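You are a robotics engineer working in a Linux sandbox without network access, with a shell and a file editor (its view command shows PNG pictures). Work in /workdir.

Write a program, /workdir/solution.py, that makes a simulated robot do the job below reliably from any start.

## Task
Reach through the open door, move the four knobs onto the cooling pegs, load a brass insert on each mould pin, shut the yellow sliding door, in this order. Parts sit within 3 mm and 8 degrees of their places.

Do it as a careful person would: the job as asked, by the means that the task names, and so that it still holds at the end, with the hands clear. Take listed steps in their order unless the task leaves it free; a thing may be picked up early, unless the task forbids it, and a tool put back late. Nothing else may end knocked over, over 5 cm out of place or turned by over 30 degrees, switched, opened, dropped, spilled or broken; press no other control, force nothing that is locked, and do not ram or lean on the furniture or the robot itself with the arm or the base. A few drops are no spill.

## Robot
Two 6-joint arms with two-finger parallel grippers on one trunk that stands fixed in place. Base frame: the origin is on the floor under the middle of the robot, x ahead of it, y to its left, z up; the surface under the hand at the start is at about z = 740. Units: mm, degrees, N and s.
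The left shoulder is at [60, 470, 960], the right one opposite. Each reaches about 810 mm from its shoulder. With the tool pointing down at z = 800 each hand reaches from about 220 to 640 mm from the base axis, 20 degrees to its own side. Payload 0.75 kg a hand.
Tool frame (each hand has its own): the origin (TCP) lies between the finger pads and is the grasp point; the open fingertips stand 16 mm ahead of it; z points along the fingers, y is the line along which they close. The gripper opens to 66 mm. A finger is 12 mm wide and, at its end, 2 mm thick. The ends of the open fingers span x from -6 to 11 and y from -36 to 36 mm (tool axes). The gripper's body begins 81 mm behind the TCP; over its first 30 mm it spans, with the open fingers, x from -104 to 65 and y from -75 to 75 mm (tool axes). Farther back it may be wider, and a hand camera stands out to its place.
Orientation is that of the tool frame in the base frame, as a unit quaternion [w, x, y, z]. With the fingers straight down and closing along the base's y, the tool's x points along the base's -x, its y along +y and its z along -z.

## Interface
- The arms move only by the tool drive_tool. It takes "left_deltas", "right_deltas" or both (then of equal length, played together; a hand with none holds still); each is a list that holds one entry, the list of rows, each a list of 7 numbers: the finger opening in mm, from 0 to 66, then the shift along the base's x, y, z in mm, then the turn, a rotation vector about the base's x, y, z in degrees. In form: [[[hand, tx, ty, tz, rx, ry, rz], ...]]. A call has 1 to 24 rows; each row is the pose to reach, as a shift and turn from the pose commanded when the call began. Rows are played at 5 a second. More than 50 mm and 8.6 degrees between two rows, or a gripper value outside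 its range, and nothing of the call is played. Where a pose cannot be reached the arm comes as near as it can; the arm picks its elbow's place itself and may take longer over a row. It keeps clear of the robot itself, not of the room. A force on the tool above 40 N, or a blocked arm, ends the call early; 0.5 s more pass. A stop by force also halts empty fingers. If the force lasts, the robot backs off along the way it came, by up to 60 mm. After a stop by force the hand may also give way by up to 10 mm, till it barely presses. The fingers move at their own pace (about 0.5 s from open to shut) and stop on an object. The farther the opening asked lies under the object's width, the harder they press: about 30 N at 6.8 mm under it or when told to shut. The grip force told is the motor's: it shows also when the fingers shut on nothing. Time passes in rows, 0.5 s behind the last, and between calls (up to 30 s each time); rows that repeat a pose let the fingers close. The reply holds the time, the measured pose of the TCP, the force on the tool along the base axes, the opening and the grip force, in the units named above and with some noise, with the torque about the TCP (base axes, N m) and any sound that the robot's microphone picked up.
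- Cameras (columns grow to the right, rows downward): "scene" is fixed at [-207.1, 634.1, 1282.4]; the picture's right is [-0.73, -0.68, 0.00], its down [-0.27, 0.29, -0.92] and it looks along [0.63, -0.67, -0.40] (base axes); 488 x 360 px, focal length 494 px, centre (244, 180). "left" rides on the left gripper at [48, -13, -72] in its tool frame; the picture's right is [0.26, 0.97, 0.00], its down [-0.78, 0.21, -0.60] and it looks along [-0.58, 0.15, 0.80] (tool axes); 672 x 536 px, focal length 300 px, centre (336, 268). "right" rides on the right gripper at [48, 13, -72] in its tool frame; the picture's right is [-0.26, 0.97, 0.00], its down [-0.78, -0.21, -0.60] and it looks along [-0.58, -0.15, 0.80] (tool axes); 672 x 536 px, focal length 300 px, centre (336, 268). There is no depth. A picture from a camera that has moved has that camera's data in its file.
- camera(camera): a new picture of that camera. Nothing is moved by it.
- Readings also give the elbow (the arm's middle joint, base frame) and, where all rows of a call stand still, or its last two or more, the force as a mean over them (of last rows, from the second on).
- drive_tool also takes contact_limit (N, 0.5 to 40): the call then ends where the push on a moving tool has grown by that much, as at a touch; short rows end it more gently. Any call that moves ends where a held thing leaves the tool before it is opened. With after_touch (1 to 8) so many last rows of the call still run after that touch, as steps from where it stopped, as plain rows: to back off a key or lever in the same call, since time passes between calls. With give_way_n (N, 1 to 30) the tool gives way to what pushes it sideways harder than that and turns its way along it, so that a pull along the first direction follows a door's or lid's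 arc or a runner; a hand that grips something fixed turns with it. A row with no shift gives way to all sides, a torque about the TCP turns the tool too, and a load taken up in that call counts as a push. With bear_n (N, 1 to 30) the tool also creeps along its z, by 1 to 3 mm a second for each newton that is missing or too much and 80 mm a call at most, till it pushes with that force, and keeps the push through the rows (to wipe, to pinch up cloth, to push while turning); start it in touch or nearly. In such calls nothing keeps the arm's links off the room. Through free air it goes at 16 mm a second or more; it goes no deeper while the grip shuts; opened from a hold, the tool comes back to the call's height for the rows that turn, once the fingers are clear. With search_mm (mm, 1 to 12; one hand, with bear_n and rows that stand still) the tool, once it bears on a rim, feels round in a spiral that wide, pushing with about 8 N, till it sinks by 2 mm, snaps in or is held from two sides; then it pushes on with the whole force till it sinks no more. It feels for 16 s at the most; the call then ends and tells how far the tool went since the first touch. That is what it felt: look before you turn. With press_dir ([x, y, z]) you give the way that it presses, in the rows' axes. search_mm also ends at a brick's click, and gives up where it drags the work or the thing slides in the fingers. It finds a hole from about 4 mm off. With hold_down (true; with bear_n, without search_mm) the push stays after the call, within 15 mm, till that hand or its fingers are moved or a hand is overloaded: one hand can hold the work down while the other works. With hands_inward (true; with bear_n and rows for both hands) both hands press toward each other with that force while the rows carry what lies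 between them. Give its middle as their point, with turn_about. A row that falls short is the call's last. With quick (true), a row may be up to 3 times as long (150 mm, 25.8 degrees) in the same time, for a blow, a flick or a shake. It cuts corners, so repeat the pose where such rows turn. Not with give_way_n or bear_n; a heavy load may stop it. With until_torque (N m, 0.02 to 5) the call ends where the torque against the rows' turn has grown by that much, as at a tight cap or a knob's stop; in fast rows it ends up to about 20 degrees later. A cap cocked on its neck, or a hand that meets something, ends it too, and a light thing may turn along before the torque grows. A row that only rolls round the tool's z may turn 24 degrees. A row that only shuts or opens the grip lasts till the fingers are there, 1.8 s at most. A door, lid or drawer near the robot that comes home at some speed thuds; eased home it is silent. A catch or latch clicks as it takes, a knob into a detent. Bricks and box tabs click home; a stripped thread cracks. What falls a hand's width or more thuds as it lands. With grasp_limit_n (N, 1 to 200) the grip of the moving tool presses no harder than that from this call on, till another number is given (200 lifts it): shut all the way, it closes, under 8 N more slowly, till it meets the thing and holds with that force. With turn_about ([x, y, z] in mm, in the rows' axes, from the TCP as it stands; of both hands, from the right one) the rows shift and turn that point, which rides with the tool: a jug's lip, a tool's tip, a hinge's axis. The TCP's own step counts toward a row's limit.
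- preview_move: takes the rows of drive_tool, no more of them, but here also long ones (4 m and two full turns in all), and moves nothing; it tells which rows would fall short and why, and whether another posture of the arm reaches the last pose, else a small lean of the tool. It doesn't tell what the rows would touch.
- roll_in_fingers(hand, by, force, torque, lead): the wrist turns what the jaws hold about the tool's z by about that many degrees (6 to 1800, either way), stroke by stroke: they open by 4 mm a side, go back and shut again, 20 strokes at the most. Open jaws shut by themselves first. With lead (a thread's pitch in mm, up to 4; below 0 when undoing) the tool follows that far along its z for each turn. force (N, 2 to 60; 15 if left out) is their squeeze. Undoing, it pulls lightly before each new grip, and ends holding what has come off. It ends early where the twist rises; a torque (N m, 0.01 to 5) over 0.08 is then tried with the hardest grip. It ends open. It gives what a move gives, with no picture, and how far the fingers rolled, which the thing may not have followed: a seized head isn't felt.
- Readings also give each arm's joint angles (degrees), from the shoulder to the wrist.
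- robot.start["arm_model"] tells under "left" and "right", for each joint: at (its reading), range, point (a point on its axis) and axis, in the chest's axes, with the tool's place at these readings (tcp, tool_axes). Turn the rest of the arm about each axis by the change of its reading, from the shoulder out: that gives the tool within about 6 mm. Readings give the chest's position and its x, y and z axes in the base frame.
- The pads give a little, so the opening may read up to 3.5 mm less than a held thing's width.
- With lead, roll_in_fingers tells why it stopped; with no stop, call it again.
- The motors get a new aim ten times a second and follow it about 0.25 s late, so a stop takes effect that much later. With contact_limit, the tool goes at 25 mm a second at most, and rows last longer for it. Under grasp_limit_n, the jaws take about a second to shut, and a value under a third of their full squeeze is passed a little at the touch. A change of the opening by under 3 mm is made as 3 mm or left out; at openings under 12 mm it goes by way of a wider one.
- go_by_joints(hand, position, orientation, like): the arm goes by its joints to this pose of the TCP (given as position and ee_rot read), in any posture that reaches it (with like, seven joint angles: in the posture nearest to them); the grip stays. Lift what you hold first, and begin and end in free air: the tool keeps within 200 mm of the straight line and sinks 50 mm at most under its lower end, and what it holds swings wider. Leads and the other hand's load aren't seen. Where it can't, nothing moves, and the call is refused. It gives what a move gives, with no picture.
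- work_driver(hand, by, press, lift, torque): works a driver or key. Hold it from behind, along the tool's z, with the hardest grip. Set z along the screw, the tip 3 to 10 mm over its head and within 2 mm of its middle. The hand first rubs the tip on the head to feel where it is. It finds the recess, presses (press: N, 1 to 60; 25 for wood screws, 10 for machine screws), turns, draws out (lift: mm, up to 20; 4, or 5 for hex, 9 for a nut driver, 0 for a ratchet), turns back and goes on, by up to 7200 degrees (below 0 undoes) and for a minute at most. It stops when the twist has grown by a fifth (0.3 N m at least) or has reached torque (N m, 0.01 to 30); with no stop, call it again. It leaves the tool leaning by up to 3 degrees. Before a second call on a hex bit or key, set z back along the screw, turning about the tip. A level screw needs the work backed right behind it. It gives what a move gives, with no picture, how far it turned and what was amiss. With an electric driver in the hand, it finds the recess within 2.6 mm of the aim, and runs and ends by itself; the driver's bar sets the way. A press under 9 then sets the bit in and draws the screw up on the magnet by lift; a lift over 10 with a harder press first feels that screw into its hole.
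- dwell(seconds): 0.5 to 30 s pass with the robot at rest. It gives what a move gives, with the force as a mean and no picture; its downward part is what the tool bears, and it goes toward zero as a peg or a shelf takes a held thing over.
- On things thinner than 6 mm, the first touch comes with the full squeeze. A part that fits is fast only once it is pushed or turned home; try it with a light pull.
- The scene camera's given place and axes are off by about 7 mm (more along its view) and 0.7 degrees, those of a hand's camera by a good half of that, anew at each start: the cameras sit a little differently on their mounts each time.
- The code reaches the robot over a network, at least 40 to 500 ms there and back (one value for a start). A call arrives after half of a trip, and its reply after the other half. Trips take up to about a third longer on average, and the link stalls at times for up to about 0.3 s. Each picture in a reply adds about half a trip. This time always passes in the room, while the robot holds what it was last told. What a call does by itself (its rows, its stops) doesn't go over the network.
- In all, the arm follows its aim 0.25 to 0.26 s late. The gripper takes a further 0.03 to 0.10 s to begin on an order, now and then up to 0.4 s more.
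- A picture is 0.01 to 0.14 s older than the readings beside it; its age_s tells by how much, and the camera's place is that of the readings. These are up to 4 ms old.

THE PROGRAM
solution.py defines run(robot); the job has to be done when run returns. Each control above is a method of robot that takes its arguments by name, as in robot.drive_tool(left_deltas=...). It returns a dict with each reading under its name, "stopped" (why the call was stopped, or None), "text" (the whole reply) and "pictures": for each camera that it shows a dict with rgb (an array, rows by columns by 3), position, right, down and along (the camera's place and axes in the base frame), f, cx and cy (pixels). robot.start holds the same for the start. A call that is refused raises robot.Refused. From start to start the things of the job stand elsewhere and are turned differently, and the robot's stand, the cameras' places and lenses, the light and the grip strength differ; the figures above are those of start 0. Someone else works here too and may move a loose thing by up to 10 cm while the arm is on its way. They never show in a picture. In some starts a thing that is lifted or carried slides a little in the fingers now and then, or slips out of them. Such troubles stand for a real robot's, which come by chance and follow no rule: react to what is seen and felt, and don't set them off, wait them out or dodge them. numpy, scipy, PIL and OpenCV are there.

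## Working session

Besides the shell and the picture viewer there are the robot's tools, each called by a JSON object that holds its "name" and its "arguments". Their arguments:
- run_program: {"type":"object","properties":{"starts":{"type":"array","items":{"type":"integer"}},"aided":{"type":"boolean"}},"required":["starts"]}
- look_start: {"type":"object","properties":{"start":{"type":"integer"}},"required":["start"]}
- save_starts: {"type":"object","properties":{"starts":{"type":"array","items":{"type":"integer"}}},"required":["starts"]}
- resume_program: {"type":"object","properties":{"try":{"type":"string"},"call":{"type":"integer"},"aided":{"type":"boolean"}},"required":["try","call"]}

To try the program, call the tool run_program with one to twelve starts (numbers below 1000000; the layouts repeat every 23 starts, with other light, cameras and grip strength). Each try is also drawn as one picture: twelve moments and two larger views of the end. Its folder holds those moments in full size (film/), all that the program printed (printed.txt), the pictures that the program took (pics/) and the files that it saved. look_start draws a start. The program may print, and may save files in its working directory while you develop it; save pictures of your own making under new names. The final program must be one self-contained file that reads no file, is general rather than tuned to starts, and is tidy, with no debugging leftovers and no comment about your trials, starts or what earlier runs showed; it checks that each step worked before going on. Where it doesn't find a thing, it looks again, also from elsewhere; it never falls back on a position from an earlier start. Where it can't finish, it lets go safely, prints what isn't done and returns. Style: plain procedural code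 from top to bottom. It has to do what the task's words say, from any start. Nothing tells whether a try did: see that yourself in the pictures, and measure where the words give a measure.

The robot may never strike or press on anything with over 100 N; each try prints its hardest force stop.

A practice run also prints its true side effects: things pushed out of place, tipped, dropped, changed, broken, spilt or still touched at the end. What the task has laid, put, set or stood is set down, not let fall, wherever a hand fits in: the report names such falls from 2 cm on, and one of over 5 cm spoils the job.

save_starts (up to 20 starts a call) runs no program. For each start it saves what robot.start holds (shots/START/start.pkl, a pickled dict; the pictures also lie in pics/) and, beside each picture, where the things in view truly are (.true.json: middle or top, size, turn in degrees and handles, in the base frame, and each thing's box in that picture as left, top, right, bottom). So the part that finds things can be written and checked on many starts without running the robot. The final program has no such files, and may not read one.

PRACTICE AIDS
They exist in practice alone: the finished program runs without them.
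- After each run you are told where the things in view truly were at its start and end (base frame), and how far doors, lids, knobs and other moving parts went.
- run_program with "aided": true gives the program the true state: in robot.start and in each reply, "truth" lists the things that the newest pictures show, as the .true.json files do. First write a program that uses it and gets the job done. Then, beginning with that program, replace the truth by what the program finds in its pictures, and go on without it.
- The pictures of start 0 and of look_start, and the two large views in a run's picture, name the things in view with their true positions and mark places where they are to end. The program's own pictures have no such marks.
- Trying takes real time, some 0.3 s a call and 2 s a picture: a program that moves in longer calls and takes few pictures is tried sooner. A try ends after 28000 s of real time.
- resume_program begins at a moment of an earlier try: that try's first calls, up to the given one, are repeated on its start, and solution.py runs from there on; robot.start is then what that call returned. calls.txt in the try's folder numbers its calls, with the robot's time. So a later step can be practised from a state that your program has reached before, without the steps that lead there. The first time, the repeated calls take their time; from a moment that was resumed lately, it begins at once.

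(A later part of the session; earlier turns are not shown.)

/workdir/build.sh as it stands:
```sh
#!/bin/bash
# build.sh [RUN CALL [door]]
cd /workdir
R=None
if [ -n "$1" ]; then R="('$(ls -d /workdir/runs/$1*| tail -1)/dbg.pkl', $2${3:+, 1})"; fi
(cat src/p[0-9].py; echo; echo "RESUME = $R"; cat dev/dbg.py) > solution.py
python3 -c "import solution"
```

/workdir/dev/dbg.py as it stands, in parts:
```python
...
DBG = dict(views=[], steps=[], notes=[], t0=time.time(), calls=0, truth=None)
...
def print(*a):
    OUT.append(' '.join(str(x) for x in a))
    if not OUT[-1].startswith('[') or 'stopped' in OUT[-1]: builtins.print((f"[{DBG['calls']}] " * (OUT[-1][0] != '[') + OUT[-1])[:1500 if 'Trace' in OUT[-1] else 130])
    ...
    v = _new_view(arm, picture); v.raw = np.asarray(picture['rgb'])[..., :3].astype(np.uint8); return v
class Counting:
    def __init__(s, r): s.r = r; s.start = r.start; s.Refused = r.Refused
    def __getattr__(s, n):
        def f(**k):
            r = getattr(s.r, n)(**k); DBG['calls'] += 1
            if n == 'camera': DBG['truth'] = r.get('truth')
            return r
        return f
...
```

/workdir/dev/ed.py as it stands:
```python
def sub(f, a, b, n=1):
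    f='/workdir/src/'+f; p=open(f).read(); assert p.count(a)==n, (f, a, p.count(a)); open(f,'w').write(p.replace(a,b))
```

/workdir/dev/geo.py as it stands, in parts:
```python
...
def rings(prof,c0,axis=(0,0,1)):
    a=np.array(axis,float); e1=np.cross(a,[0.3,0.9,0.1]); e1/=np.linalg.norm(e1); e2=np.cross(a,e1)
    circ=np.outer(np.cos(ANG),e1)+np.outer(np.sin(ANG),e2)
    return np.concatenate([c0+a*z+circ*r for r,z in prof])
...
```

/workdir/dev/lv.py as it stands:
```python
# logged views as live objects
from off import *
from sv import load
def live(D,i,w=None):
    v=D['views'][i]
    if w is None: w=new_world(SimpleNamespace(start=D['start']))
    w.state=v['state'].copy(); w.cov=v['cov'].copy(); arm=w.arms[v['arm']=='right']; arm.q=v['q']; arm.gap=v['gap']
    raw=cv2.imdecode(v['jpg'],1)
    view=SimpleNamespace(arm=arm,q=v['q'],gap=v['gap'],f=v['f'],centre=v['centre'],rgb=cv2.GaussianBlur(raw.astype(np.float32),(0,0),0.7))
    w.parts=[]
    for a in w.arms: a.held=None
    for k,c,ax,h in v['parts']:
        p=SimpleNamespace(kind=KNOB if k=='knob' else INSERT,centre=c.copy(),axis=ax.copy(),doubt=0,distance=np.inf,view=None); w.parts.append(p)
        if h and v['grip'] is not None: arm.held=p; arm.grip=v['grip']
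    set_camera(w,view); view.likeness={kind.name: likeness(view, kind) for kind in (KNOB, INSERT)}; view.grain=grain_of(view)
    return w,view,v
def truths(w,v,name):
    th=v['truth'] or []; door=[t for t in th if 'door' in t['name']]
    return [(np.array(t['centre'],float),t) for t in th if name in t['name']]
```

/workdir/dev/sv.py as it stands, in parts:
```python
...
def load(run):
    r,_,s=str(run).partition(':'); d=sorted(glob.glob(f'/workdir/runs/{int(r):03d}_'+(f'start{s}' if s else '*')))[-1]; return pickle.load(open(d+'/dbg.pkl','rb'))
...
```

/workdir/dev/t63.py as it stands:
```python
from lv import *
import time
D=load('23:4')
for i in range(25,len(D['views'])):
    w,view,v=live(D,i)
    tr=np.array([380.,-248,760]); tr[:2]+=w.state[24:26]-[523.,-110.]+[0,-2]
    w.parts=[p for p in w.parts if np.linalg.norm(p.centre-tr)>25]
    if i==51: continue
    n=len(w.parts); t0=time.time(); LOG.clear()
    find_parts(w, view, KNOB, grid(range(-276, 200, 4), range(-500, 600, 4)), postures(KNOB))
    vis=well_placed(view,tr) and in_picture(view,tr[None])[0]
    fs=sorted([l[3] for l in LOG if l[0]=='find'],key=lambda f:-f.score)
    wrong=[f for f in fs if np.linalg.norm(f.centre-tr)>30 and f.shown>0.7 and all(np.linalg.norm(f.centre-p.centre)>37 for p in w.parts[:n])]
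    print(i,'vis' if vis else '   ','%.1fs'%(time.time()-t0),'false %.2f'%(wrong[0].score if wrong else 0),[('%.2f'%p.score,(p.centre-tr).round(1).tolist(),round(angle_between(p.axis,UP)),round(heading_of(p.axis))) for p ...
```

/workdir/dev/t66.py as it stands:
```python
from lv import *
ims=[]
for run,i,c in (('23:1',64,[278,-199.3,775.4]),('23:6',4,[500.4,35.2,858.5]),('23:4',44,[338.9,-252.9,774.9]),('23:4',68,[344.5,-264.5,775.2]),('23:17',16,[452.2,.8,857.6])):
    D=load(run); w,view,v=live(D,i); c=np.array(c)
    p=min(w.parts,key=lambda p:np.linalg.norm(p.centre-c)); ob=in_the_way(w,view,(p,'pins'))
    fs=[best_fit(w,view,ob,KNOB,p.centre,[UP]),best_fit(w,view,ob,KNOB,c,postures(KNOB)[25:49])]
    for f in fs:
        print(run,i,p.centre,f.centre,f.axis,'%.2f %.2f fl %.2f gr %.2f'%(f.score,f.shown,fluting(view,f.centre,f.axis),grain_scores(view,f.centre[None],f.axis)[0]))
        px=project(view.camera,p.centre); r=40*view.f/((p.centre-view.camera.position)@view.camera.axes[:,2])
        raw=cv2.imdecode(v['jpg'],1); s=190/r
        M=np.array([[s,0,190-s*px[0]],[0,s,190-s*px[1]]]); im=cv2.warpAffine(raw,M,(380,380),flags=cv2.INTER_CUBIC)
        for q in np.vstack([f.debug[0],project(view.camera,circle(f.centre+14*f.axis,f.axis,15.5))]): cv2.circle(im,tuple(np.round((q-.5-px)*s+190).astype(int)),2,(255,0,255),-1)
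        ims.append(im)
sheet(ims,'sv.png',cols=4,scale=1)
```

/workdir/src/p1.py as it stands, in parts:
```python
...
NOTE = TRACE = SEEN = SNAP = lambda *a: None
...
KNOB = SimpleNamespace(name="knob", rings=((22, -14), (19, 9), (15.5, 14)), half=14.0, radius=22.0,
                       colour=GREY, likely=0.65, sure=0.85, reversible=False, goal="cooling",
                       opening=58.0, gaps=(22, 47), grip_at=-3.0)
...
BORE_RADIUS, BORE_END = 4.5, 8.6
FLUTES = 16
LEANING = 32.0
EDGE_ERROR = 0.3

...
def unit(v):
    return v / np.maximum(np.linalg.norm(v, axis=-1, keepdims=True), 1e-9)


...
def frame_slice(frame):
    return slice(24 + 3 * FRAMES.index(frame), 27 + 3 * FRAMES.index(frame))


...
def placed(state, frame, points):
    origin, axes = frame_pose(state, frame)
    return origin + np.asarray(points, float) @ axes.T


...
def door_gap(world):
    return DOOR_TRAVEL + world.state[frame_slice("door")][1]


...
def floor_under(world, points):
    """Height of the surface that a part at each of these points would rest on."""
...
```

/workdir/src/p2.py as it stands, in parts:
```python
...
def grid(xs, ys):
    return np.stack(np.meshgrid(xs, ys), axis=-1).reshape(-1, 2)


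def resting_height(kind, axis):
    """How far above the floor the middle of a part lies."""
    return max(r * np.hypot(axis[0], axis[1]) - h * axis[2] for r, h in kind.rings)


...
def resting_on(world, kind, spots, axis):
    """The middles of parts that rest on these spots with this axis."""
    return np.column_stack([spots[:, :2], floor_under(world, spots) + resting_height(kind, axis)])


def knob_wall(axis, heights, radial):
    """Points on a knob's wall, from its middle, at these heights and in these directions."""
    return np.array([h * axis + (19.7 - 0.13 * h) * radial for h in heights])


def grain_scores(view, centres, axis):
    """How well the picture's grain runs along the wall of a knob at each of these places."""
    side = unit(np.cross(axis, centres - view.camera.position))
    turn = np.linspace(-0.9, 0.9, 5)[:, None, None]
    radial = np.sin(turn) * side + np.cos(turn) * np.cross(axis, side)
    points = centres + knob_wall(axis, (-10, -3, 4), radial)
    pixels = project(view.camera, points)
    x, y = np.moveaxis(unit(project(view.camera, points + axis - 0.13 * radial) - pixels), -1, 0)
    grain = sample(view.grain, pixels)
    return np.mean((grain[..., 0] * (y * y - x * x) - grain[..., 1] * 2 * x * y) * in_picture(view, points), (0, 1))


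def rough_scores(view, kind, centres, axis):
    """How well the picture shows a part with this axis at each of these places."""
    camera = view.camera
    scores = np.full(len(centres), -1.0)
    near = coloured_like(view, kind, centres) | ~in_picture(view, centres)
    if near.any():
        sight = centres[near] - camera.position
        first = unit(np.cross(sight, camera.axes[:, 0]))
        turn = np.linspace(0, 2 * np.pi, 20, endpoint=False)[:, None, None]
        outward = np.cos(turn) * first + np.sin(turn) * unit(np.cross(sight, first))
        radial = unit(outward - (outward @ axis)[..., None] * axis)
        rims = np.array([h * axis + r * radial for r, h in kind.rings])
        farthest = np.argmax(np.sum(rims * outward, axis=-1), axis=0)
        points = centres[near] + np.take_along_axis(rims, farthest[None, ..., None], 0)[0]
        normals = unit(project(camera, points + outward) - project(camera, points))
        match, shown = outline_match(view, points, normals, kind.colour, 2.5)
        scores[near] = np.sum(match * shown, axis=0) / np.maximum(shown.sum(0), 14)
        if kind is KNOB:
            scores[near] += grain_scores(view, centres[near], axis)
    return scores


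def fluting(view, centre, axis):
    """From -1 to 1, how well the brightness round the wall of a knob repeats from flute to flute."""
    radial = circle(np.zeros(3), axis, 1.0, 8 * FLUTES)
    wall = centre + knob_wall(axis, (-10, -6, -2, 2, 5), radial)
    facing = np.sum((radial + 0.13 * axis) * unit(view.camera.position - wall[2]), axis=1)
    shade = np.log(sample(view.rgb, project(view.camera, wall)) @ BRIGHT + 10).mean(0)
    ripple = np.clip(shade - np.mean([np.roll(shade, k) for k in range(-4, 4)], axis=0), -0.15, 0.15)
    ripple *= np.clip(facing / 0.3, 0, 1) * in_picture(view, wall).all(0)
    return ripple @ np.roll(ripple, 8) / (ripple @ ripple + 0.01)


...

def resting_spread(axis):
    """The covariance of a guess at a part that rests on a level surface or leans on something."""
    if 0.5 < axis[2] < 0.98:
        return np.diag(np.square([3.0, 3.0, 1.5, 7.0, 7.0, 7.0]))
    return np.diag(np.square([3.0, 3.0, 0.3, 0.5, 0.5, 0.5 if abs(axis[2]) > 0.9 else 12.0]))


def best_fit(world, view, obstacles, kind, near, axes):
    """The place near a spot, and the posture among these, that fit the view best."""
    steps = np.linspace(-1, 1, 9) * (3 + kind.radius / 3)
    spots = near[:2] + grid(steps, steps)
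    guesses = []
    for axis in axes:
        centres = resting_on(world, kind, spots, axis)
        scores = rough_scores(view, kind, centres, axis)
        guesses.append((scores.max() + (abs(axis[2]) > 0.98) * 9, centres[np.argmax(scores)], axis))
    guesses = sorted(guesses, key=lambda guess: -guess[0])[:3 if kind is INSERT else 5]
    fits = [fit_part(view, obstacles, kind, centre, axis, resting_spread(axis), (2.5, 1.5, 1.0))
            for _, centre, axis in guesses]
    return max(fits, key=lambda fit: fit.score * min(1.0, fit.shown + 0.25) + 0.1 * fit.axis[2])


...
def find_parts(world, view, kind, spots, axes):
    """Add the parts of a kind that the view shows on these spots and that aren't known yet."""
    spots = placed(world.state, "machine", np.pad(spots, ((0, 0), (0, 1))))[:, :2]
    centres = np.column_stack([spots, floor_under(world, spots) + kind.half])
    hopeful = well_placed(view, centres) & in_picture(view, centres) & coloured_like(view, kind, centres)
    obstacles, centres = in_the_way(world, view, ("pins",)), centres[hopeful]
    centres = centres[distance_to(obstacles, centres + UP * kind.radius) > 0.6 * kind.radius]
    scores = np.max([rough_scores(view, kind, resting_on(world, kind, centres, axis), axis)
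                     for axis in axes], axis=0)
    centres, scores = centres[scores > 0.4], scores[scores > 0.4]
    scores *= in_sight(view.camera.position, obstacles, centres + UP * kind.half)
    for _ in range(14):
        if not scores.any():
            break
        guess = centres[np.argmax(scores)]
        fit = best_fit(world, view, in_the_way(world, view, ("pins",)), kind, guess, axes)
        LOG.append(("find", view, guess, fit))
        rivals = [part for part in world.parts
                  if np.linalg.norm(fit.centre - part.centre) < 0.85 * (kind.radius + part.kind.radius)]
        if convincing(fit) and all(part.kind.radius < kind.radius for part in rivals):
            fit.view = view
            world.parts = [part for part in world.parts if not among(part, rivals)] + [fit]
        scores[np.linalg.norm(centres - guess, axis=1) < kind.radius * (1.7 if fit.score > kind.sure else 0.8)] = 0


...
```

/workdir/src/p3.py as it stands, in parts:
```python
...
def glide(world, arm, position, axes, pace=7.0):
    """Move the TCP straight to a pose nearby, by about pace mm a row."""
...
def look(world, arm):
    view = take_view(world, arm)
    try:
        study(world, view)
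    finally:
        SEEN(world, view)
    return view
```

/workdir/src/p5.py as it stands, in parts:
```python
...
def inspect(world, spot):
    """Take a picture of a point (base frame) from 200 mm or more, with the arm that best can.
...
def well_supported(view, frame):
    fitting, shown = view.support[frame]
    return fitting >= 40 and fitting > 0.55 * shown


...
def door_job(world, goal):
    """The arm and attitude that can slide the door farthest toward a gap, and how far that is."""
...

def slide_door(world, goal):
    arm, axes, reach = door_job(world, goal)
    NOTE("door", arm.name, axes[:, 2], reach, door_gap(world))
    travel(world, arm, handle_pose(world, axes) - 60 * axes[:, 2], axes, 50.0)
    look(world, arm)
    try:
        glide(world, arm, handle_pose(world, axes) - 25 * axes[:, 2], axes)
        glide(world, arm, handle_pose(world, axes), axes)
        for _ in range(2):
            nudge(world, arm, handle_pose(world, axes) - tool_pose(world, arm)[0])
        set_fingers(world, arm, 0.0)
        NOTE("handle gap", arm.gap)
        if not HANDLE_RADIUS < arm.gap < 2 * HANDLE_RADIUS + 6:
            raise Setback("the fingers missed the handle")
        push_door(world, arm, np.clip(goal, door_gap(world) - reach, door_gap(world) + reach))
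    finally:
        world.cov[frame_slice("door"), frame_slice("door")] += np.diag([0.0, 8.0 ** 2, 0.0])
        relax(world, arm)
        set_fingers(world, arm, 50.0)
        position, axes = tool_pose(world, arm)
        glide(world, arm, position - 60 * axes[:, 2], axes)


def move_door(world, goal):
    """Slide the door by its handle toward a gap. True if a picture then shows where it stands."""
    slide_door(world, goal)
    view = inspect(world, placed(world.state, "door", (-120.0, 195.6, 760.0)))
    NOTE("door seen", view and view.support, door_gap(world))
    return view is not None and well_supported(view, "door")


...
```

View /workdir/pics/sv.png

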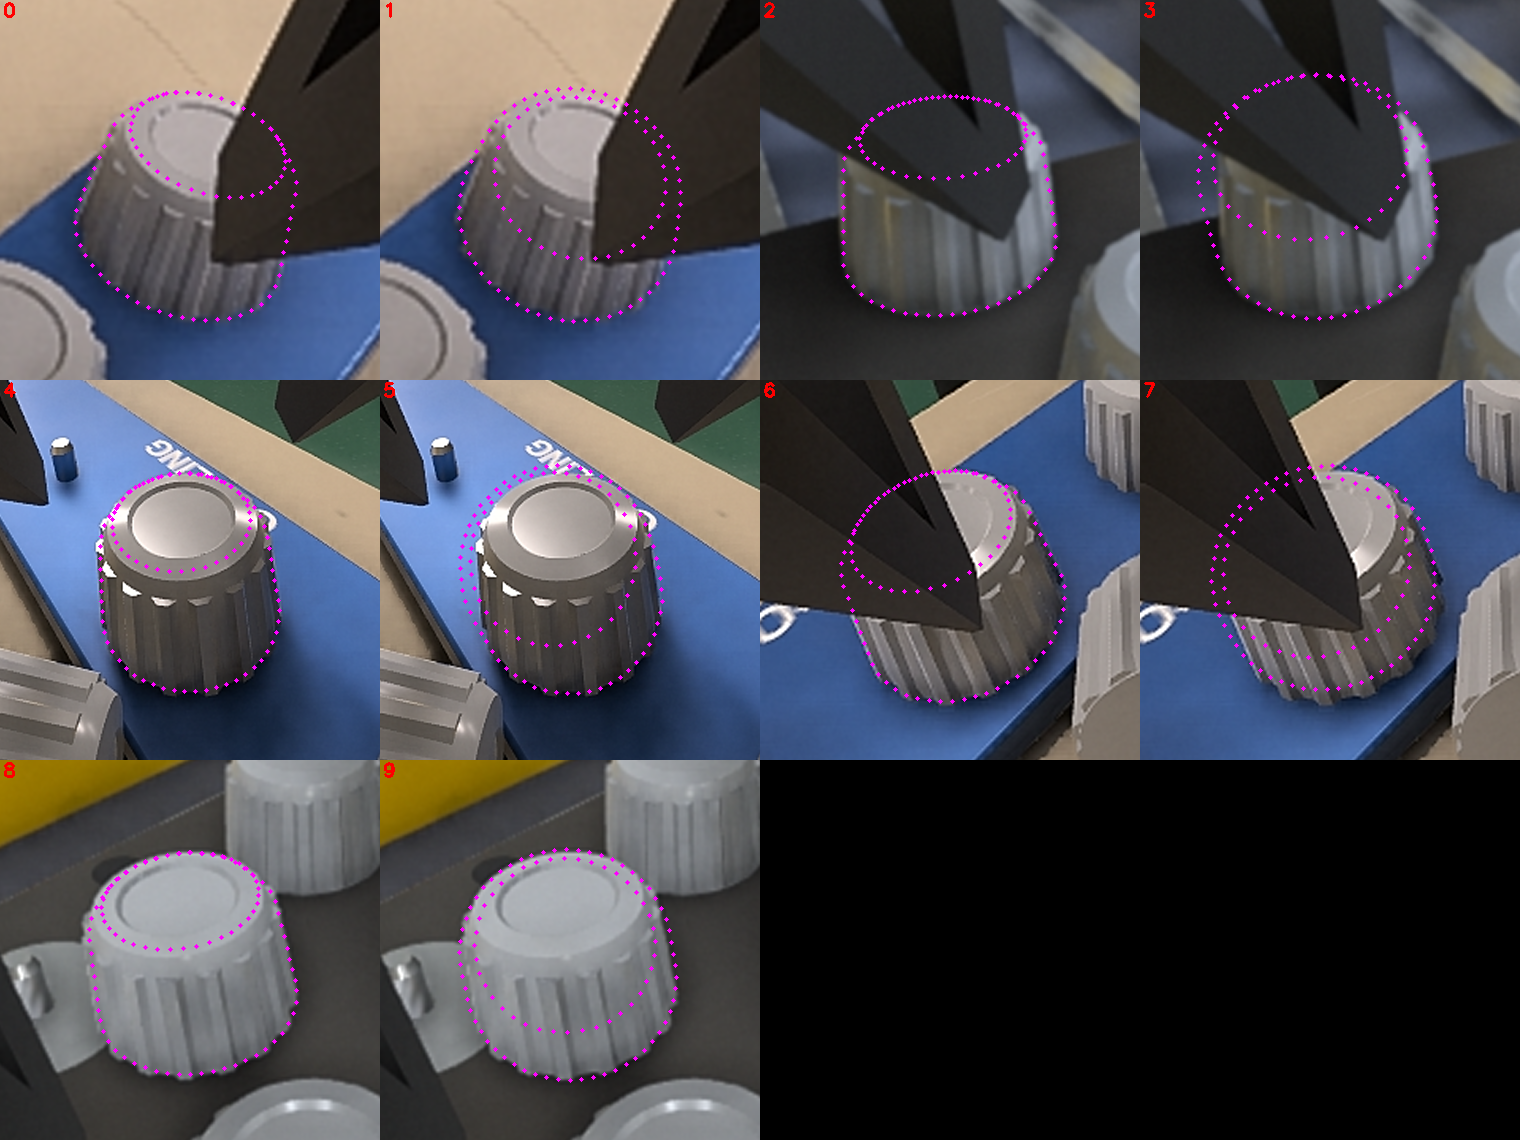

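```bash
cd /workdir/dev; python3 - <<'E'
from ed import sub
p=open('/workdir/src/p2.py').read()
a=p.index('def knob_wall'); b=p.index('def grain_scores')
p=p[:a]+p[b:]
open('/workdir/src/p2.py','w').write(p)
sub('p1.py','FLUTES = 16\n','FLUTES = 16\nFLUTED = [(19.7 - 0.13 * h, h) for h in (-10, -6, -2, 2, 5)]\n')
sub('p2.py','''def grain_scores(view, centres, axis):
    """How well the picture's grain runs along the wall of a knob at each of these places."""''','''def grain_scores(view, centres, axis, rings):
    """How well the picture's grain runs along the flutes of a knob at each of these places, taken
    on the near side of these rings."""''')
sub('p2.py','centres + knob_wall(axis, (-10, -3, 4), radial)','centres + np.array([h * axis + r * radial for r, h in rings])')
sub('p2.py','grain_scores(view, centres[near], axis)','grain_scores(view, centres[near], axis, FLUTED[::2])')
sub('p2.py','''    """From -1 to 1, how well the brightness round the wall of a knob repeats from flute to flute."""''',
'''    """Up to 1, how well the brightness round the wall of a knob repeats from flute to flute while
    the end that shows is free of them."""''')
sub('p2.py','centre + knob_wall(axis, (-10, -6, -2, 2, 5), radial)','centre + np.array([h * axis + r * radial for r, h in FLUTED])')
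sub('p2.py','''    return ripple @ np.roll(ripple, 8) / (ripple @ ripple + 0.01)
''','''    end = np.clip(2.5 * unit(view.camera.position - centre) @ axis, -1, 1)
    stray = grain_scores(view, centre[None], axis, [(r, np.sign(end) * KNOB.half) for r in (10, 13)])[0]
    return ripple @ np.roll(ripple, 8) / (ripple @ ripple + 0.01) - abs(end) * max(stray, 0)
''')
sub('p2.py','''    spots = near[:2] + grid(steps, steps)
    guesses = []
    for axis in axes:
        centres = resting_on(world, kind, spots, axis)
''','''    sight, floor = near - view.camera.position, floor_under(world, near)
    guesses = []
    for axis in axes:
        farther = np.clip(floor + resting_height(kind, axis) - near[2], -10, 10) / sight[2]
        centres = resting_on(world, kind, (near + farther * sight)[:2] + grid(steps, steps), axis)
''')
sub('p2.py','''    """The place near a spot, and the posture among these, that fit the view best."""''','''    """The place where a point appears, and the posture among these, that fit the view best."""''')
sub('p2.py','''    scores = np.max([rough_scores(view, kind, resting_on(world, kind, centres, axis), axis)
                     for axis in axes], axis=0)
    centres, scores = centres[scores > 0.4], scores[scores > 0.4]
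''','''    centres = np.array([resting_on(world, kind, centres, axis) for axis in axes])
    scores = np.array([rough_scores(view, kind, row, axis) for row, axis in zip(centres, axes)])
    best = (scores > 0.4) & (scores == scores.max(0))
    centres, scores = centres[best], scores[best]
''')
E
sed -i 's/grain_scores(view,f.centre\[None\],f.axis)/grain_scores(view,f.centre[None],f.axis,FLUTED)/' t66.py; python3 t66.py; python3 t63.py | awk '$2=="vis" || $4>0.7 || $5!="[]"'
```

```text
23:1 64 [ 282.1 -209.5  766. ] [ 282.1 -209.6  766. ] [0. 0. 1.] 1.25 0.72 fl 0.40 gr 0.27
23:1 64 [ 282.1 -209.5  766. ] [ 277.8 -199.1  775.6] [-0.2  0.5  0.9] 1.42 0.70 fl 0.70 gr 0.17
23:6 4 [510.6  30.4 849. ] [510.6  30.4 849. ] [-0. -0.  1.] 0.73 0.70 fl -0.01 gr 0.33
23:6 4 [510.6  30.4 849. ] [500.1  32.4 858.4] [-0.5  0.1  0.9] 1.08 0.70 fl 0.59 gr 0.37
23:4 44 [ 338.9 -253.2  774.9] [ 333.8 -262.6  766.1] [ 0. -0.  1.] 0.80 1.00 fl 0.20 gr 0.54
23:4 44 [ 338.9 -253.2  774.9] [ 340.6 -254.6  775.5] [0.3 0.4 0.9] 0.61 1.00 fl 0.23 gr -0.01
23:4 68 [ 335.3 -260.5  766. ] [ 335.1 -260.3  766. ] [0. 0. 1.] 1.07 0.72 fl 0.33 gr 0.43
23:4 68 [ 335.3 -260.5  766. ] [ 342.5 -264.2  774.9] [ 0.5 -0.2  0.8] 1.08 0.72 fl 0.55 gr 0.38
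23:17 16 [459.5  11.6 849.1] [459.5  11.6 849.1] [ 0. -0.  1.] 1.17 1.00 fl 0.52 gr 0.44
23:17 16 [459.5  11.6 849.1] [452.4   1.1 857.4] [-0.3 -0.5  0.8] 0.69 1.00 fl 0.02 gr 0.10
27 vis 2.5s false 0.32 [('1.41', [0.8, -0.3, 0.0], 97, 137)]
28 vis 2.9s false 0.38 []
29 vis 2.9s false 0.51 [('1.23', [0.9, -1.5, 0.0], 97, 138)]
42 vis 1.6s false 0.22 []
43 vis 1.5s false 0.31 []
52 vis 1.6s false 0.39 [('0.96', [-1.1, -0.1, 0.0], 97, 141)]
54 vis 1.5s false 0.59 [('1.49', [-0.4, 0.9, 0.0], 97, 138)]
56 vis 1.7s false 0.77 [('1.48', [0.0, 0.2, -0.0], 97, 138)]
67 vis 2.3s false 0.29 [('1.43', [0.3, 0.2, 0.0], 97, 137)]
68 vis 1.6s false 0.56 [('1.31', [-0.9, 1.7, 0.1], 97, 139)]
69 vis 2.8s false 0.45 [('1.09', [-0.8, 0.5, -0.0], 97, 139)]
70 vis 2.2s false 0.64 [('1.49', [-0.8, -0.9, 0.0], 97, 140)]
72 vis 1.9s false 0.36 [('1.00', [0.5, -0.4, -0.0], 97, 138)]
73 vis 2.5s false 0.47 []
84 vis 1.6s false 0.52 [('1.51', [-0.0, 0.9, 0.0], 97, 139)]
95 vis 2.3s false 0.20 []
96 vis 2.3s false 0.81 [('1.26', [0.2, -0.4, 0.0], 97, 139)]
103 vis 1.9s false 0.39 [('1.01', [-0.8, -0.7, 0.0], 97, 138)]
105 vis 1.8s false 0.67 [('0.95', [0.7, -0.4, 0.0], 97, 138)]
110     1.4s false 0.71 []
```

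```bash
cd /workdir/dev; python3 - <<'E'
from ed import sub
sub('p2.py','''def resting_spread(axis):
    """The covariance of a guess at a part that rests on a level surface or leans on something."""
    if 0.5 < axis[2] < 0.98:
''','''def propped(axis):
    return 0.5 < axis[2] < 0.98


def resting_spread(axis):
    """The covariance of a guess at a part that rests on a level surface or leans on something."""
    if propped(axis):
''')
sub('p2.py','''    return max(fits, key=lambda fit: fit.score * min''','''    for fit in fits:
        # A knob that leans toward the camera looks much like one that stands, the more if it is half hidden.
        fit.score -= propped(fit.axis) * (1.2 - fit.shown)
    return max(fits, key=lambda fit: fit.score * min''')
E
(python3 t65.py 23:1 23:6 23:8 23:9 23:4 > /tmp/a.txt 2>&1 &  python3 t65.py 23:11 23:13 23:15 23:16 23:17 23:18 > /tmp/b.txt 2>&1; wait); cat /tmp/a.txt /tmp/b.txt; python3 -c "
from sv import load
D=load('23:4'); print(sorted(D['snaps']))"
```

```text
23:1 checked 33 {'knob': 11, 'insert': 7} 37s
23:6 checked 44 {'knob': 6, 'insert': 12} 51s
23:8 checked 34 {'knob': 9, 'insert': 12} 43s
23:9 checked 58 {'knob': 11, 'insert': 24} 49s
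23:4 32 check insert [299.1 218.7 749. ] [ 0. -0.  1.] 1.37 1.00 [8. 0.]
23:4 32 find insert [299.1 218.8 749. ] [ 0. -0.  1.] 1.37 1.00 [8. 0.]
23:4 checked 64 {'knob': 26, 'insert': 10} 73s
23:11 checked 34 {'knob': 8, 'insert': 9} 41s
23:13 checked 32 {'knob': 9, 'insert': 9} 44s
23:15 checked 50 {'knob': 11, 'insert': 12} 46s
23:16 checked 32 {'knob': 7, 'insert': 9} 46s
23:17 checked 49 {'knob': 10, 'insert': 16} 67s
23:18 checked 42 {'knob': 7, 'insert': 17} 38s
[6, 44, 58, 84, 99, 102, 139, 153, 174, 192, 213, 218, 241, 258, 278, 302, 318, 325, 366, 392, 415, 438, 475, 497]
```

```bash
cd /workdir; python3 - <<'E'
p=open('dev/dbg.py').read()
p=p.replace('''            r = getattr(s.r, n)(**k); DBG['calls'] += 1
''','''            if n == 'drive_tool' and DBG.get('drop'):
                rows = [v for kk, v in k.items() if 'deltas' in kk][0][0]
                if len(rows) >= 7 and rows[0][0] == 0 and (DBG['rng'].random() < 0.6):
                    j = DBG['rng'].integers(1, len(rows) - 4); DBG['drop'] = False
                    for row in rows[j:j + 2]: row[0] = 66
                    print('practice drop in row', j, 'of', len(rows))
            r = getattr(s.r, n)(**k); DBG['calls'] += 1
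''')
p=p.replace('''class Counting:''','''_put = put
def put(world, arm, wanted):
    name = arm.held.kind.name; DBG[name] = DBG.get(name, 0) + 1
    if 'rng' not in DBG:
        DBG['rng'] = np.random.default_rng(int(np.asarray(DBG['start']['pictures']['left']['rgb'], float).sum()) + DROPS[2])
        DBG['when'] = dict(knob=DBG['rng'].choice(range(1, 5), DROPS[0], False), insert=DBG['rng'].choice(range(1, 5), DROPS[1], False))
    DBG['drop'] = DBG[name] in DBG['when'][name]
    try: _put(world, arm, wanted)
    finally: DBG['drop'] = False
class Counting:''')
open('dev/dbg.py','w').write(p)
p=open('build.sh').read()
p=p.replace('echo "RESUME = $R";','echo "RESUME = $R"; echo "DROPS = (${DROPS:-0,0,0})";')
open('build.sh','w').write(p)
E
./build.sh 023_start4 102; tail -5 runs/023_start4/printed.txt; grep -n "^ *10[0-3]" runs/023_start4/calls.txt | cut -c1-200
```

```text
[474] Setback: not all knobs were found.
[512] Setback: not all knobs were found.
[513] Giving up: not all knobs are on their pins.
[517] Not done: the knobs are not all on the cooling pegs; the inserts are not all on the mould pins; the door is not shut.
[517] real 504 cpu 121
100:100 196.4 s drive_tool
101:101 197.8 s drive_tool
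102:102 199.2 s drive_tool
103:103 201.4 s drive_tool
```

{"name": "resume_program", "arguments": {"try": "023_start4", "call": 102, "aided": true}}

```text
start 4: the program ran to its end; ended at 1101 s after 492 calls; force stops 0; side effects: none; picture: runs/024_start4/film.png
truly, at the start (base frame, mm): fluted knob middle [509.0, -71.0, 849.0], turned -94.0 degrees; brass insert middle [406.0, 36.0, 749.0], turned 45.0 degrees; fluted knob middle [483.0, -153.0, 849.0], turned -90.0 degrees; brass insert middle [388.0, -146.0, 749.0], turned 57.0 degrees; fluted knob middle [567.0, -66.0, 849.0], turned -90.0 degrees; brass insert middle [308.0, 83.0, 761.0], turned -49.0 degrees; fluted knob middle [567.0, -153.0, 849.0], turned -90.0 degrees; brass insert middle [305.0, 216.0, 749.0], turned -94.0 degrees; yellow sliding door middle [444.0, 273.0, 1003.0], slid to 395.0 (shut 0.0, open 395.0)
truly, at the end (base frame, mm): fluted knob middle [332.0, -405.0, 766.0], turned -144.0 degrees; brass insert middle [567.0, -66.0, 844.0], turned 61.0 degrees; fluted knob middle [332.0, -195.0, 766.0], turned -81.0 degrees; brass insert middle [483.0, -153.0, 844.0], turned 47.0 degrees; fluted knob middle [332.0, -335.0, 766.0], turned 148.0 degrees; brass insert middle [567.0, -153.0, 844.0], turned -81.0 degrees; fluted knob middle [332.0, -265.0, 766.0], turned 40.0 degrees; brass insert middle [483.0, -66.0, 844.0], turned 151.0 degrees; yellow sliding door middle [444.0, -122.0, 1003.0], slid to -0.0 (shut 0.0, open 395.0); leaflet middle [582.0, -578.0, 873.0], turned -101.0 degrees
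truly, parts that move: yellow sliding door slides from 0 (shut) to 395 (open) mm: 395 at the start, -0 to 395 on the way, -0 at the end
[142]    the right tool went since the first touch: [1.8, -1.9, -14.0] | stopped in row 3 (right hand): it sank and bears again, o
[178]    the right tool went since the first touch: [1.3, 2.2, -13.8] | stopped in row 3 (right hand): it sank and bears again, or
[366] Setback: the insert is not where it was.
[591] Giving up: the door is not shut.
[594] Not done: the door is not shut.
[594] real 398 cpu 55
```

```bash
cd /workdir; grep -v "lower\|at grip" runs/024_start4/log.txt | cut -c1-200 | awk -F'[][]' '$2<=300 || $2>=440' | sed -n '1,200p'
```

```text
[105] view 0 right 176/217 178/195 0/0 0/0 4/4 K3 I4
[107] view 1 right 181/261 181/187 0/0 0/0 20/34 K3 I4
[109] view 2 right 206/232 130/141 14/14 98/111 0/0 K3 I4
[111] view 3 right 77/98 28/29 9/9 0/0 0/0 K3 I4
[114] view 4 right 68/73 5/11 93/96 0/0 0/0 K4 I4
[114] job 2.4 right knob [ 569.3 -146.1  849.1] [-0. -0.  1.] ('cooling', (-193.0, -155.0, 752.0)) [ 0.3  0.2 -0.9]
[118] view 5 right 72/92 88/92 0/0 0/0 0/0 K4 I4
[118] grip 58.0 [ 0.  0. -3.]
[123] view 6 right 54/75 61/68 0/0 0/0 0/0 K4 I4
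[125] gap 40.8 [2.4 0.8 8.6]
[127] view 7 right 64/71 94/99 0/0 0/0 0/0 K4 I4 held [ 3.  -0.4  8. ] -19.4 -0.1 score 1.10 shown 1.00 ERR [0.4 0.9 1.1] tilt 1 0
[127] put ('cooling', (-193.0, -155.0, 752.0)) 0.0 [-0.3  0.1 -0.9]
[132] view 8 right 0/0 0/0 49/63 9/11 0/0 K4 I4 held [ 3.1 -0.4  7.9] -19.5 -0.3 score 1.15 shown 1.00 ERR [ 1.5 -2.8  1.6] tilt 1 2
[132] put cost 1.7 2.5
[134] view 9 right 0/0 0/0 46/55 5/5 0/0 K4 I4 held [ 3.2 -0.4  7.8] -19.4 -0.5 score 1.19 shown 1.00 ERR [ 2.  -2.7  0.8] tilt 0 2
[142]    the right tool went since the first touch: [1.8, -1.9, -14.0] | stopped in row 3 (right hand): it sank and bears again, or is held from two sides; the commanded pose is now the measured one
[142] felt [-2.4  1.5 -0.9] [2.5 0.8 3.3]
[144] view 10 right 0/0 0/0 40/49 0/0 0/0 K4 I4 held [ 2.3 -0.5  7.3] -20.3 -0.4 score 1.18 shown 1.00 ERR [ 1.6 -2.3  2.3] tilt 1 1
[144] down [ 0.3 -0.8 -2.3] [2.2 0.3 1.3]
[147] view 11 right 0/0 0/0 66/69 5/6 0/0 K4 I4
[147] job 3.7 right knob [568.3 -57.  849.1] [-0. -0.  1.] ('cooling', (-193.0, -225.0, 752.0)) [ 0.4  0.3 -0.9]
[151] view 12 right 90/119 62/74 0/0 0/0 0/0 K4 I4
[151] grip 58.0 [ 0.  0. -3.]
[157] view 13 right 70/115 65/69 0/0 0/0 0/0 K4 I4
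[162] gap 41.3 [2.4 0.6 9.3]
[164] view 14 right 64/88 79/87 0/0 0/0 0/0 K4 I4 held [ 2.6 -0.2  8.6] -33.3 0.0 score 1.23 shown 1.00 ERR [-0.2  1.8  0.5] tilt 5 0
[164] put ('cooling', (-193.0, -225.0, 752.0)) 0.0 [ 0.1 -0.5 -0.8]
[168] view 15 right 0/0 0/0 45/45 0/0 0/0 K4 I4 held [ 3.  -0.2  8.8] -33.7 0.2 score 0.71 shown 1.00 ERR [ 2.6 -2.2  1.1] tilt 2 6
[168] put cost 2.4 2.4
[170] view 16 right 0/0 0/0 28/28 0/0 0/0 K4 I4 held [ 3.  -0.   8.6] -33.7 0.3 score 0.77 shown 1.00 ERR [ 2.1 -1.8  1.4] tilt 1 5
[178]    the right tool went since the first touch: [1.3, 2.2, -13.8] | stopped in row 3 (right hand): it sank and bears again, or is held from two sides; the commanded pose is now the measured one
[178] felt [-1.8 -2.7 -0.8] [-0.7 -1.9  0.1]
[180] view 17 right 0/0 0/0 22/24 0/0 0/0 K4 I4 held [3.4 0.1 9. ] -34.7 0.4 score 0.90 shown 0.85 ERR [2.6 0.  0.5] tilt 2 1
[180] down [ 0.5 -2.6 -1.5] [-1.3 -1.1  0.6]
[183] view 18 right 0/0 0/0 77/77 0/0 0/0 K4 I4
[183] job 30.1 right knob [ 382.7 -241.3  760. ] [-0.7  0.7 -0.1] None [ 0.1  0.1 -1. ]
[188] view 19 right 43/50 229/265 38/38 0/0 0/0 K4 I4
[188] grip 58.0 [ 2.3 -1.9  1.9]
[193] view 20 right 31/35 45/47 14/14 0/0 0/0 K4 I4
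[195] gap 28.4 [ 2.9  2.6 14.1]
[197] view 21 right 19/23 136/144 43/43 1/2 0/0 K4 I4 held [ 3.4  0.1 15.3] -175.3 57.3 score 1.05 shown 1.00 ERR [ 1.9 -2.2 -0.8] tilt 90 94
[197] put ('machine', (-205, 10.0, 740.0)) 97.4 [ 0.1 -0.1 -1. ]
[200] view 22 right 63/72 9/9 19/20 2/3 15/15 K4 I4 held [ 3.6  0.2 14.3] -167.2 57.3 score 1.24 shown 1.00 ERR [-0.7 -3.2  0.8] tilt 98 102
[200] put cost 0.1 0.0
[202] view 23 right 54/63 1/1 18/18 7/7 15/15 K4 I4 held [ 3.8  0.3 14. ] -172.8 57.3 score 1.25 shown 1.00 ERR [-1.4 -2.7  1.1] tilt 98 101
[211] view 24 right 55/59 0/0 17/17 8/8 16/16 K4 I4 held [ 4.3  0.2 14.7] -169.3 57.3 score 1.27 shown 1.00 ERR [-1.9 -3.3 -0.1] tilt 98 101
[211] down [-2.3 -6.  -0.8] [1.6 3.1 4. ]
[214] view 25 right 76/88 10/10 19/20 14/14 27/27 K4 I4
[214] job 12.7 right knob [326.2 -94.2 760.1] [-0.9  0.5 -0.1] ('cooling', (-193.0, -295.0, 752.0)) [ 0.7 -0.4 -0.6]
[219] view 26 right 193/209 29/48 63/73 0/0 0/0 K4 I4
[219] grip 58.0 [ 2.6 -1.5  1.9]
[225] view 27 right 128/132 14/19 49/63 13/13 0/0 K4 I4
[230] gap 40.8 [ 6.3 -0.8 10.1]
[232] view 28 right 140/149 21/24 71/72 3/3 0/0 K4 I4 held [ 6.6  0.1 10.1] 35.6 0.1 score 1.05 shown 1.00 ERR [-2.7 -2.9  1.2] tilt 91 94
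[232] put ('cooling', (-193.0, -295.0, 752.0)) 0.0 [ 0.4  0.4 -0.8]
[237] view 29 right 0/0 0/0 66/70 0/0 0/0 K4 I4 held [ 7.8 -0.2  9.5] 37.2 0.2 score 0.44 shown 1.00 ERR [ 4.3 -3.9  1. ] tilt 1 3
[237] put cost 3.3 5.9
[239] view 30 right 0/0 0/0 66/66 0/0 0/0 K4 I4 held [ 7.8 -0.3 10.2] 43.2 0.3 score 0.72 shown 1.00 ERR [ 4.1 -3.1  1.1] tilt 6 3
[245]    the right tool went since the first touch: [-0.1, 0.1, -0.7]
[245] felt [-2.9  0.3 -1.7] [ -0.9 -11.8  12.1]
[247] view 31 right 0/0 0/0 55/55 0/0 0/0 K4 I4 held [ 7.4 -0.3 10.7] 41.3 0.1 score 1.11 shown 1.00 ERR [ 4.5 -3.4  0.4] tilt 4 0
[247] down [ 0.7 -0.3 -0.4] [  1.5 -11.2  10. ]
[250] view 32 right 0/0 0/0 76/76 0/0 0/0 K4 I4
[255] view 33 right 144/167 234/261 69/74 2/3 0/0 K4 I4
[257] view 34 right 207/237 233/263 48/50 14/23 0/0 K4 I4
[259] view 35 right 43/43 9/9 87/88 0/0 0/0 K4 I4
[259] job 0.2 right insert [ 382.9 -135.5  749. ] [-0. -0.  1.] ('mould', (-42.2, -43.6, 835.0)) [ 0.1  0.1 -1. ]
[262] view 36 right 37/37 70/114 13/13 14/15 0/0 K4 I4
[262] grip 34.0 [-0.  -0.   1.2]
[267] view 37 right 29/29 15/20 13/13 3/3 0/0 K4 I4
[270] gap 14.6 [ 3.9  0.4 12.1]
[272] view 38 right 22/37 43/57 15/15 66/71 12/15 K4 I4 held [ 4.7 -0.3 12.6] -7.1 0.2 score 1.30 shown 1.00 ERR [ 0.2 -3.1 -0.5] tilt 1 1
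[272] put ('mould', (-42.2, -43.6, 835.0)) 0.0 [ 0.1  0.1 -1. ]
[275] view 39 right 122/166 104/118 0/0 0/0 17/18 K4 I4 held [ 4.7 -0.4 12.7] -7.2 0.4 score 1.26 shown 1.00 ERR [ 1.  -1.4 -1.1] tilt 0 1
[275] put cost 0.3 0.3
[277] view 40 right 112/144 90/101 0/0 0/0 13/13 K4 I4 held [ 4.7 -0.4 12.6] -7.3 0.6 score 1.03 shown 1.00 ERR [ 1.  -1.1 -1.2] tilt 0 2
[287] view 41 right 90/117 57/75 0/0 0/0 2/2 K4 I4 held [ 4.6 -0.4 12.7] -6.6 0.7 score 1.27 shown 1.00 ERR [ 1.4 -1.4 -1. ] tilt 2 4
[287] down [-0.8 -0.2 -1.1] [3.4 1.6 0. ]
[290] view 42 right 135/176 131/145 0/0 0/0 14/14 K4 I4
[290] job 1.3 right insert [306.2  86.5 761. ] [ 0. -0.  1.] ('mould', (42.2, -43.6, 835.0)) [ 0.2  0.4 -0.9]
[295] view 43 right 46/47 0/0 0/0 71/78 35/35 K4 I4
[295] grip 34.0 [ 0.  -0.   1.2]
[300] view 44 right 41/41 0/0 0/0 68/75 37/37 K4 I4
Setback: the insert is not where it was.
[440]    heard: click
[440] slide 4.0 5.0 2.2 [  7.4   6.4 -11.4] 15.9
[441] slide 2.0 0.5 1.6 [ 13.3   8.3 -11.9] 15.9
[450] view 71 right 15/26 0/0 90/91 21/33 37/40 K4 I4
[450] door seen {'machine': (15, 26), 'mould': (0, 0), 'cooling': (90, 91), 'rack': (21, 33), 'door': (37, 40)} 0.1
[450] door right [ 0.6 -0.1 -0.8] 15.1 0.1
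[454] view 72 right 56/57 0/0 0/0 0/0 87/91 K4 I4
[459] handle gap 15.9
[460] slide 4.0 0.4 -0.9 [ 5.6  6.7 -0.1] 15.9
[461] slide 4.0 0.2 -1.0 [ 8.7 11.7  0.5] 15.9
[462] slide 4.0 0.2 -1.2 [11.6 15.3  0. ] 15.9
[470] view 73 right 13/25 0/0 91/92 35/41 32/39 K4 I4
[470] door seen {'machine': (13, 25), 'mould': (0, 0), 'cooling': (91, 92), 'rack': (35, 41), 'door': (32, 39)} 0.5
[470] door right [ 0.6 -0.1 -0.8] 15.5 0.5
[474] view 74 right 57/59 0/0 6/6 0/0 90/94 K4 I4
[479] handle gap 15.9
[480] slide 4.0 0.1 -0.8 [ 8.9  9.8 -5.8] 15.9
[481] slide 4.0 0.2 -1.0 [12.1 14.  -5.6] 15.9
[482] slide 4.0 0.2 -1.2 [17.8 17.2 -8.4] 15.9
[491] view 75 right 10/25 0/0 92/92 35/42 32/39 K4 I4
[491] door seen {'machine': (10, 25), 'mould': (0, 0), 'cooling': (92, 92), 'rack': (35, 42), 'door': (32, 39)} 0.5
[491] door right [ 0.6 -0.1 -0.8] 15.5 0.5
[495] view 76 right 56/58 0/0 6/6 0/0 90/94 K4 I4
[500] handle gap 15.9
[501] slide 4.0 0.4 -1.1 [ 7.2  9.6 -3.9] 15.9
[502] slide 4.0 -0.0 -1.1 [11.3 12.6 -7.6] 15.9
[503] slide 4.0 0.1 -1.2 [14.6 15.2 -9.9] 15.9
[511] view 77 right 14/28 0/0 92/92 37/42 32/39 K4 I4
[511] door seen {'machine': (14, 28), 'mould': (0, 0), 'cooling': (92, 92), 'rack': (37, 42), 'door': (32, 39)} 0.4
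[511] door right [ 0.6 -0.1 -0.8] 15.4 0.4
[515] view 78 right 55/57 0/0 3/3 0/0 89/93 K4 I4
[520] handle gap 15.9
[521] slide 4.0 0.3 -1.0 [7.3 8.4 0.3] 15.9
[522] slide 4.0 0.1 -1.1 [11.2 11.2  0.6] 15.9
[523] slide 4.0 0.1 -1.2 [11.9 13.7  0. ] 15.9
[531] view 79 right 7/24 0/0 92/92 34/41 28/38 K4 I4
[531] door seen {'machine': (7, 24), 'mould': (0, 0), 'cooling': (92, 92), 'rack': (34, 41), 'door': (28, 38)} 0.3
[531] door right [ 0.6 -0.1 -0.8] 15.3 0.3
[535] view 80 right 57/59 0/0 5/5 0/0 90/94 K4 I4
[540] handle gap 15.9
[541] slide 4.0 0.5 -1.3 [ 9.8 10.5 -0.6] 15.9
[542] slide 4.0 -0.0 -1.3 [11.5 11.8 -0.2] 15.9
[543] slide 4.0 0.2 -1.5 [16.5 16.8 -1.7] 15.9
[551] view 81 right 12/25 0/0 91/92 33/38 32/39 K4 I4
[551] door seen {'machine': (12, 25), 'mould': (0, 0), 'cooling': (91, 92), 'rack': (33, 38), 'door': (32, 39)} 0.2
[551] door right [ 0.6 -0.1 -0.8] 15.2 0.2
[555] view 82 right 56/58 0/0 5/5 0/0 90/94 K4 I4
[560] handle gap 15.9
[561] slide 4.0 0.8 -1.6 [ 5.5  6.8 -2.4] 15.9
[562] slide 4.0 0.1 -1.6 [ 9.   9.8 -3.4] 15.9
[563] slide 4.0 0.2 -1.8 [12.3 12.8 -5.6] 15.9
[571] view 83 right 10/23 0/0 91/91 24/30 33/40 K4 I4
[571] door seen {'machine': (10, 23), 'mould': (0, 0), 'cooling': (91, 91), 'rack': (24, 30), 'door': (33, 40)} -0.2
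[571] door right [ 0.6 -0.1 -0.8] 14.8 -0.2
[575] view 84 right 57/59 0/0 6/6 0/0 90/94 K4 I4
[580] handle gap 15.9
[581] slide 4.0 -0.0 -0.8 [6.2 8.  0.9] 15.9
[582] slide 4.0 0.2 -1.0 [11.9 13.6 -0.8] 15.9
[583] slide 4.0 0.2 -1.2 [16.3 16.5 -3.4] 15.9
[591] view 85 right 13/25 0/0 91/92 35/40 27/38 K4 I4
[591] door seen {'machine': (13, 25), 'mould': (0, 0), 'cooling': (91, 92), 'rack': (35, 40), 'door': (27, 38)} 0.4
Giving up: the door is not shut.
Not done: the door is not shut.
real 398 cpu 55
```

```bash
cd /workdir/dev; cat > t67.py <<'E'
from sv import *
import re,os
for d in sorted(glob.glob('/workdir/runs/02[34]_*')):
    D=pickle.load(open(d+'/dbg.pkl','rb')); calls=[int(m) for m in re.findall(r'\[(\d+)\] door seen',open(d+'/log.txt').read())]
    for v in D['views']:
        if v['call'] in calls[:3]:
            t=[t for t in v['truth'] if 'door' in t['name']]
            print(os.path.basename(d),v['call'],v['support']['door'],'sigma %.2f'%np.sqrt(v['cov'][37,37]),'gap %.1f'%(395+v['state'][37]),{k:x for k,x in t[0].items() if 'slid' in k or 'value' in k or 'q'==k} if t else None)
E
python3 t67.py; python3 sv.py 24:4 71 72 >/dev/null
```

```text
023_start1 343 (52, 52) sigma 0.38 gap -0.5 {}
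023_start11 355 (82, 82) sigma 0.42 gap -0.5 {}
023_start13 350 (60, 60) sigma 0.35 gap -1.0 {}
023_start15 347 (85, 86) sigma 0.37 gap 15.6 {}
023_start15 366 (66, 67) sigma 0.37 gap -0.5 {}
023_start16 358 (84, 85) sigma 0.37 gap 17.8 {}
023_start16 379 (62, 63) sigma 0.37 gap -1.1 {}
023_start17 346 (84, 84) sigma 0.32 gap 29.3 {}
023_start17 407 (24, 30) sigma 0.43 gap 388.9 {}
023_start17 487 (57, 58) sigma 0.35 gap -0.8 {}
023_start18 358 (62, 62) sigma 0.35 gap -0.8 {}
023_start19 370 (61, 61) sigma 0.36 gap -0.9 {}
023_start4 241 (30, 38) sigma 2.18 gap 42.9 {}
023_start4 258 (47, 48) sigma 0.70 gap 32.0 {}
023_start4 302 (163, 163) sigma 0.77 gap 388.5 {}
023_start6 386 (86, 87) sigma 0.31 gap 17.0 {}
023_start6 405 (64, 65) sigma 0.36 gap -0.4 {}
023_start8 356 (58, 58) sigma 0.36 gap -0.6 {}
023_start9 374 (60, 61) sigma 0.36 gap -0.5 {}
024_start4 450 (37, 40) sigma 0.80 gap 0.1 {}
024_start4 470 (32, 39) sigma 1.21 gap 0.5 {}
024_start4 491 (32, 39) sigma 1.20 gap 0.5 {}
```

View /workdir/pics/sv.png

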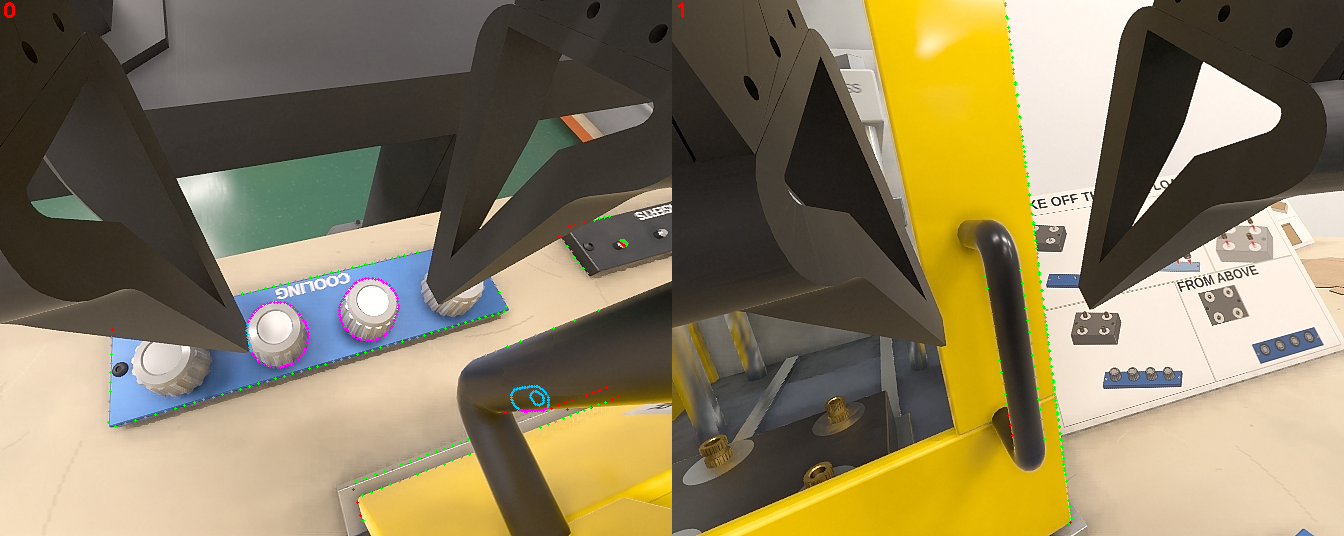

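```bash
cd /workdir/dev; python3 - <<'E'
from ed import sub
sub('p5.py','''def slide_door(world, goal):
    arm, axes, reach = door_job(world, goal)
''','''def move_door(world, goal):
    """Slide the door by its handle toward a gap. True if the pictures then show where it stands."""
    arm, axes, reach = door_job(world, goal)
''')
sub('p5.py','''        glide(world, arm, position - 60 * axes[:, 2], axes)


def move_door(world, goal):
    """Slide the door by its handle toward a gap. True if a picture then shows where it stands."""
    slide_door(world, goal)
    view = inspect(world, placed(world.state, "door", (-120.0, 195.6, 760.0)))
    NOTE("door seen", view and view.support, door_gap(world))
    return view is not None and well_supported(view, "door")
''','''        glide(world, arm, position - 60 * axes[:, 2], axes)
    views = [look(world, arm), inspect(world, placed(world.state, "door", (-120.0, 195.6, 760.0)))]
    spread = np.sqrt(world.cov.diagonal()[frame_slice("door")][1])
    NOTE("door seen", [view and view.support["door"] for view in views], spread, door_gap(world))
    return spread < 1.5 and any(view and well_supported(view, "door") for view in views)
''')
E
cd ..; DROPS=2,1,0 ./build.sh
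```

```text
(no output)
```

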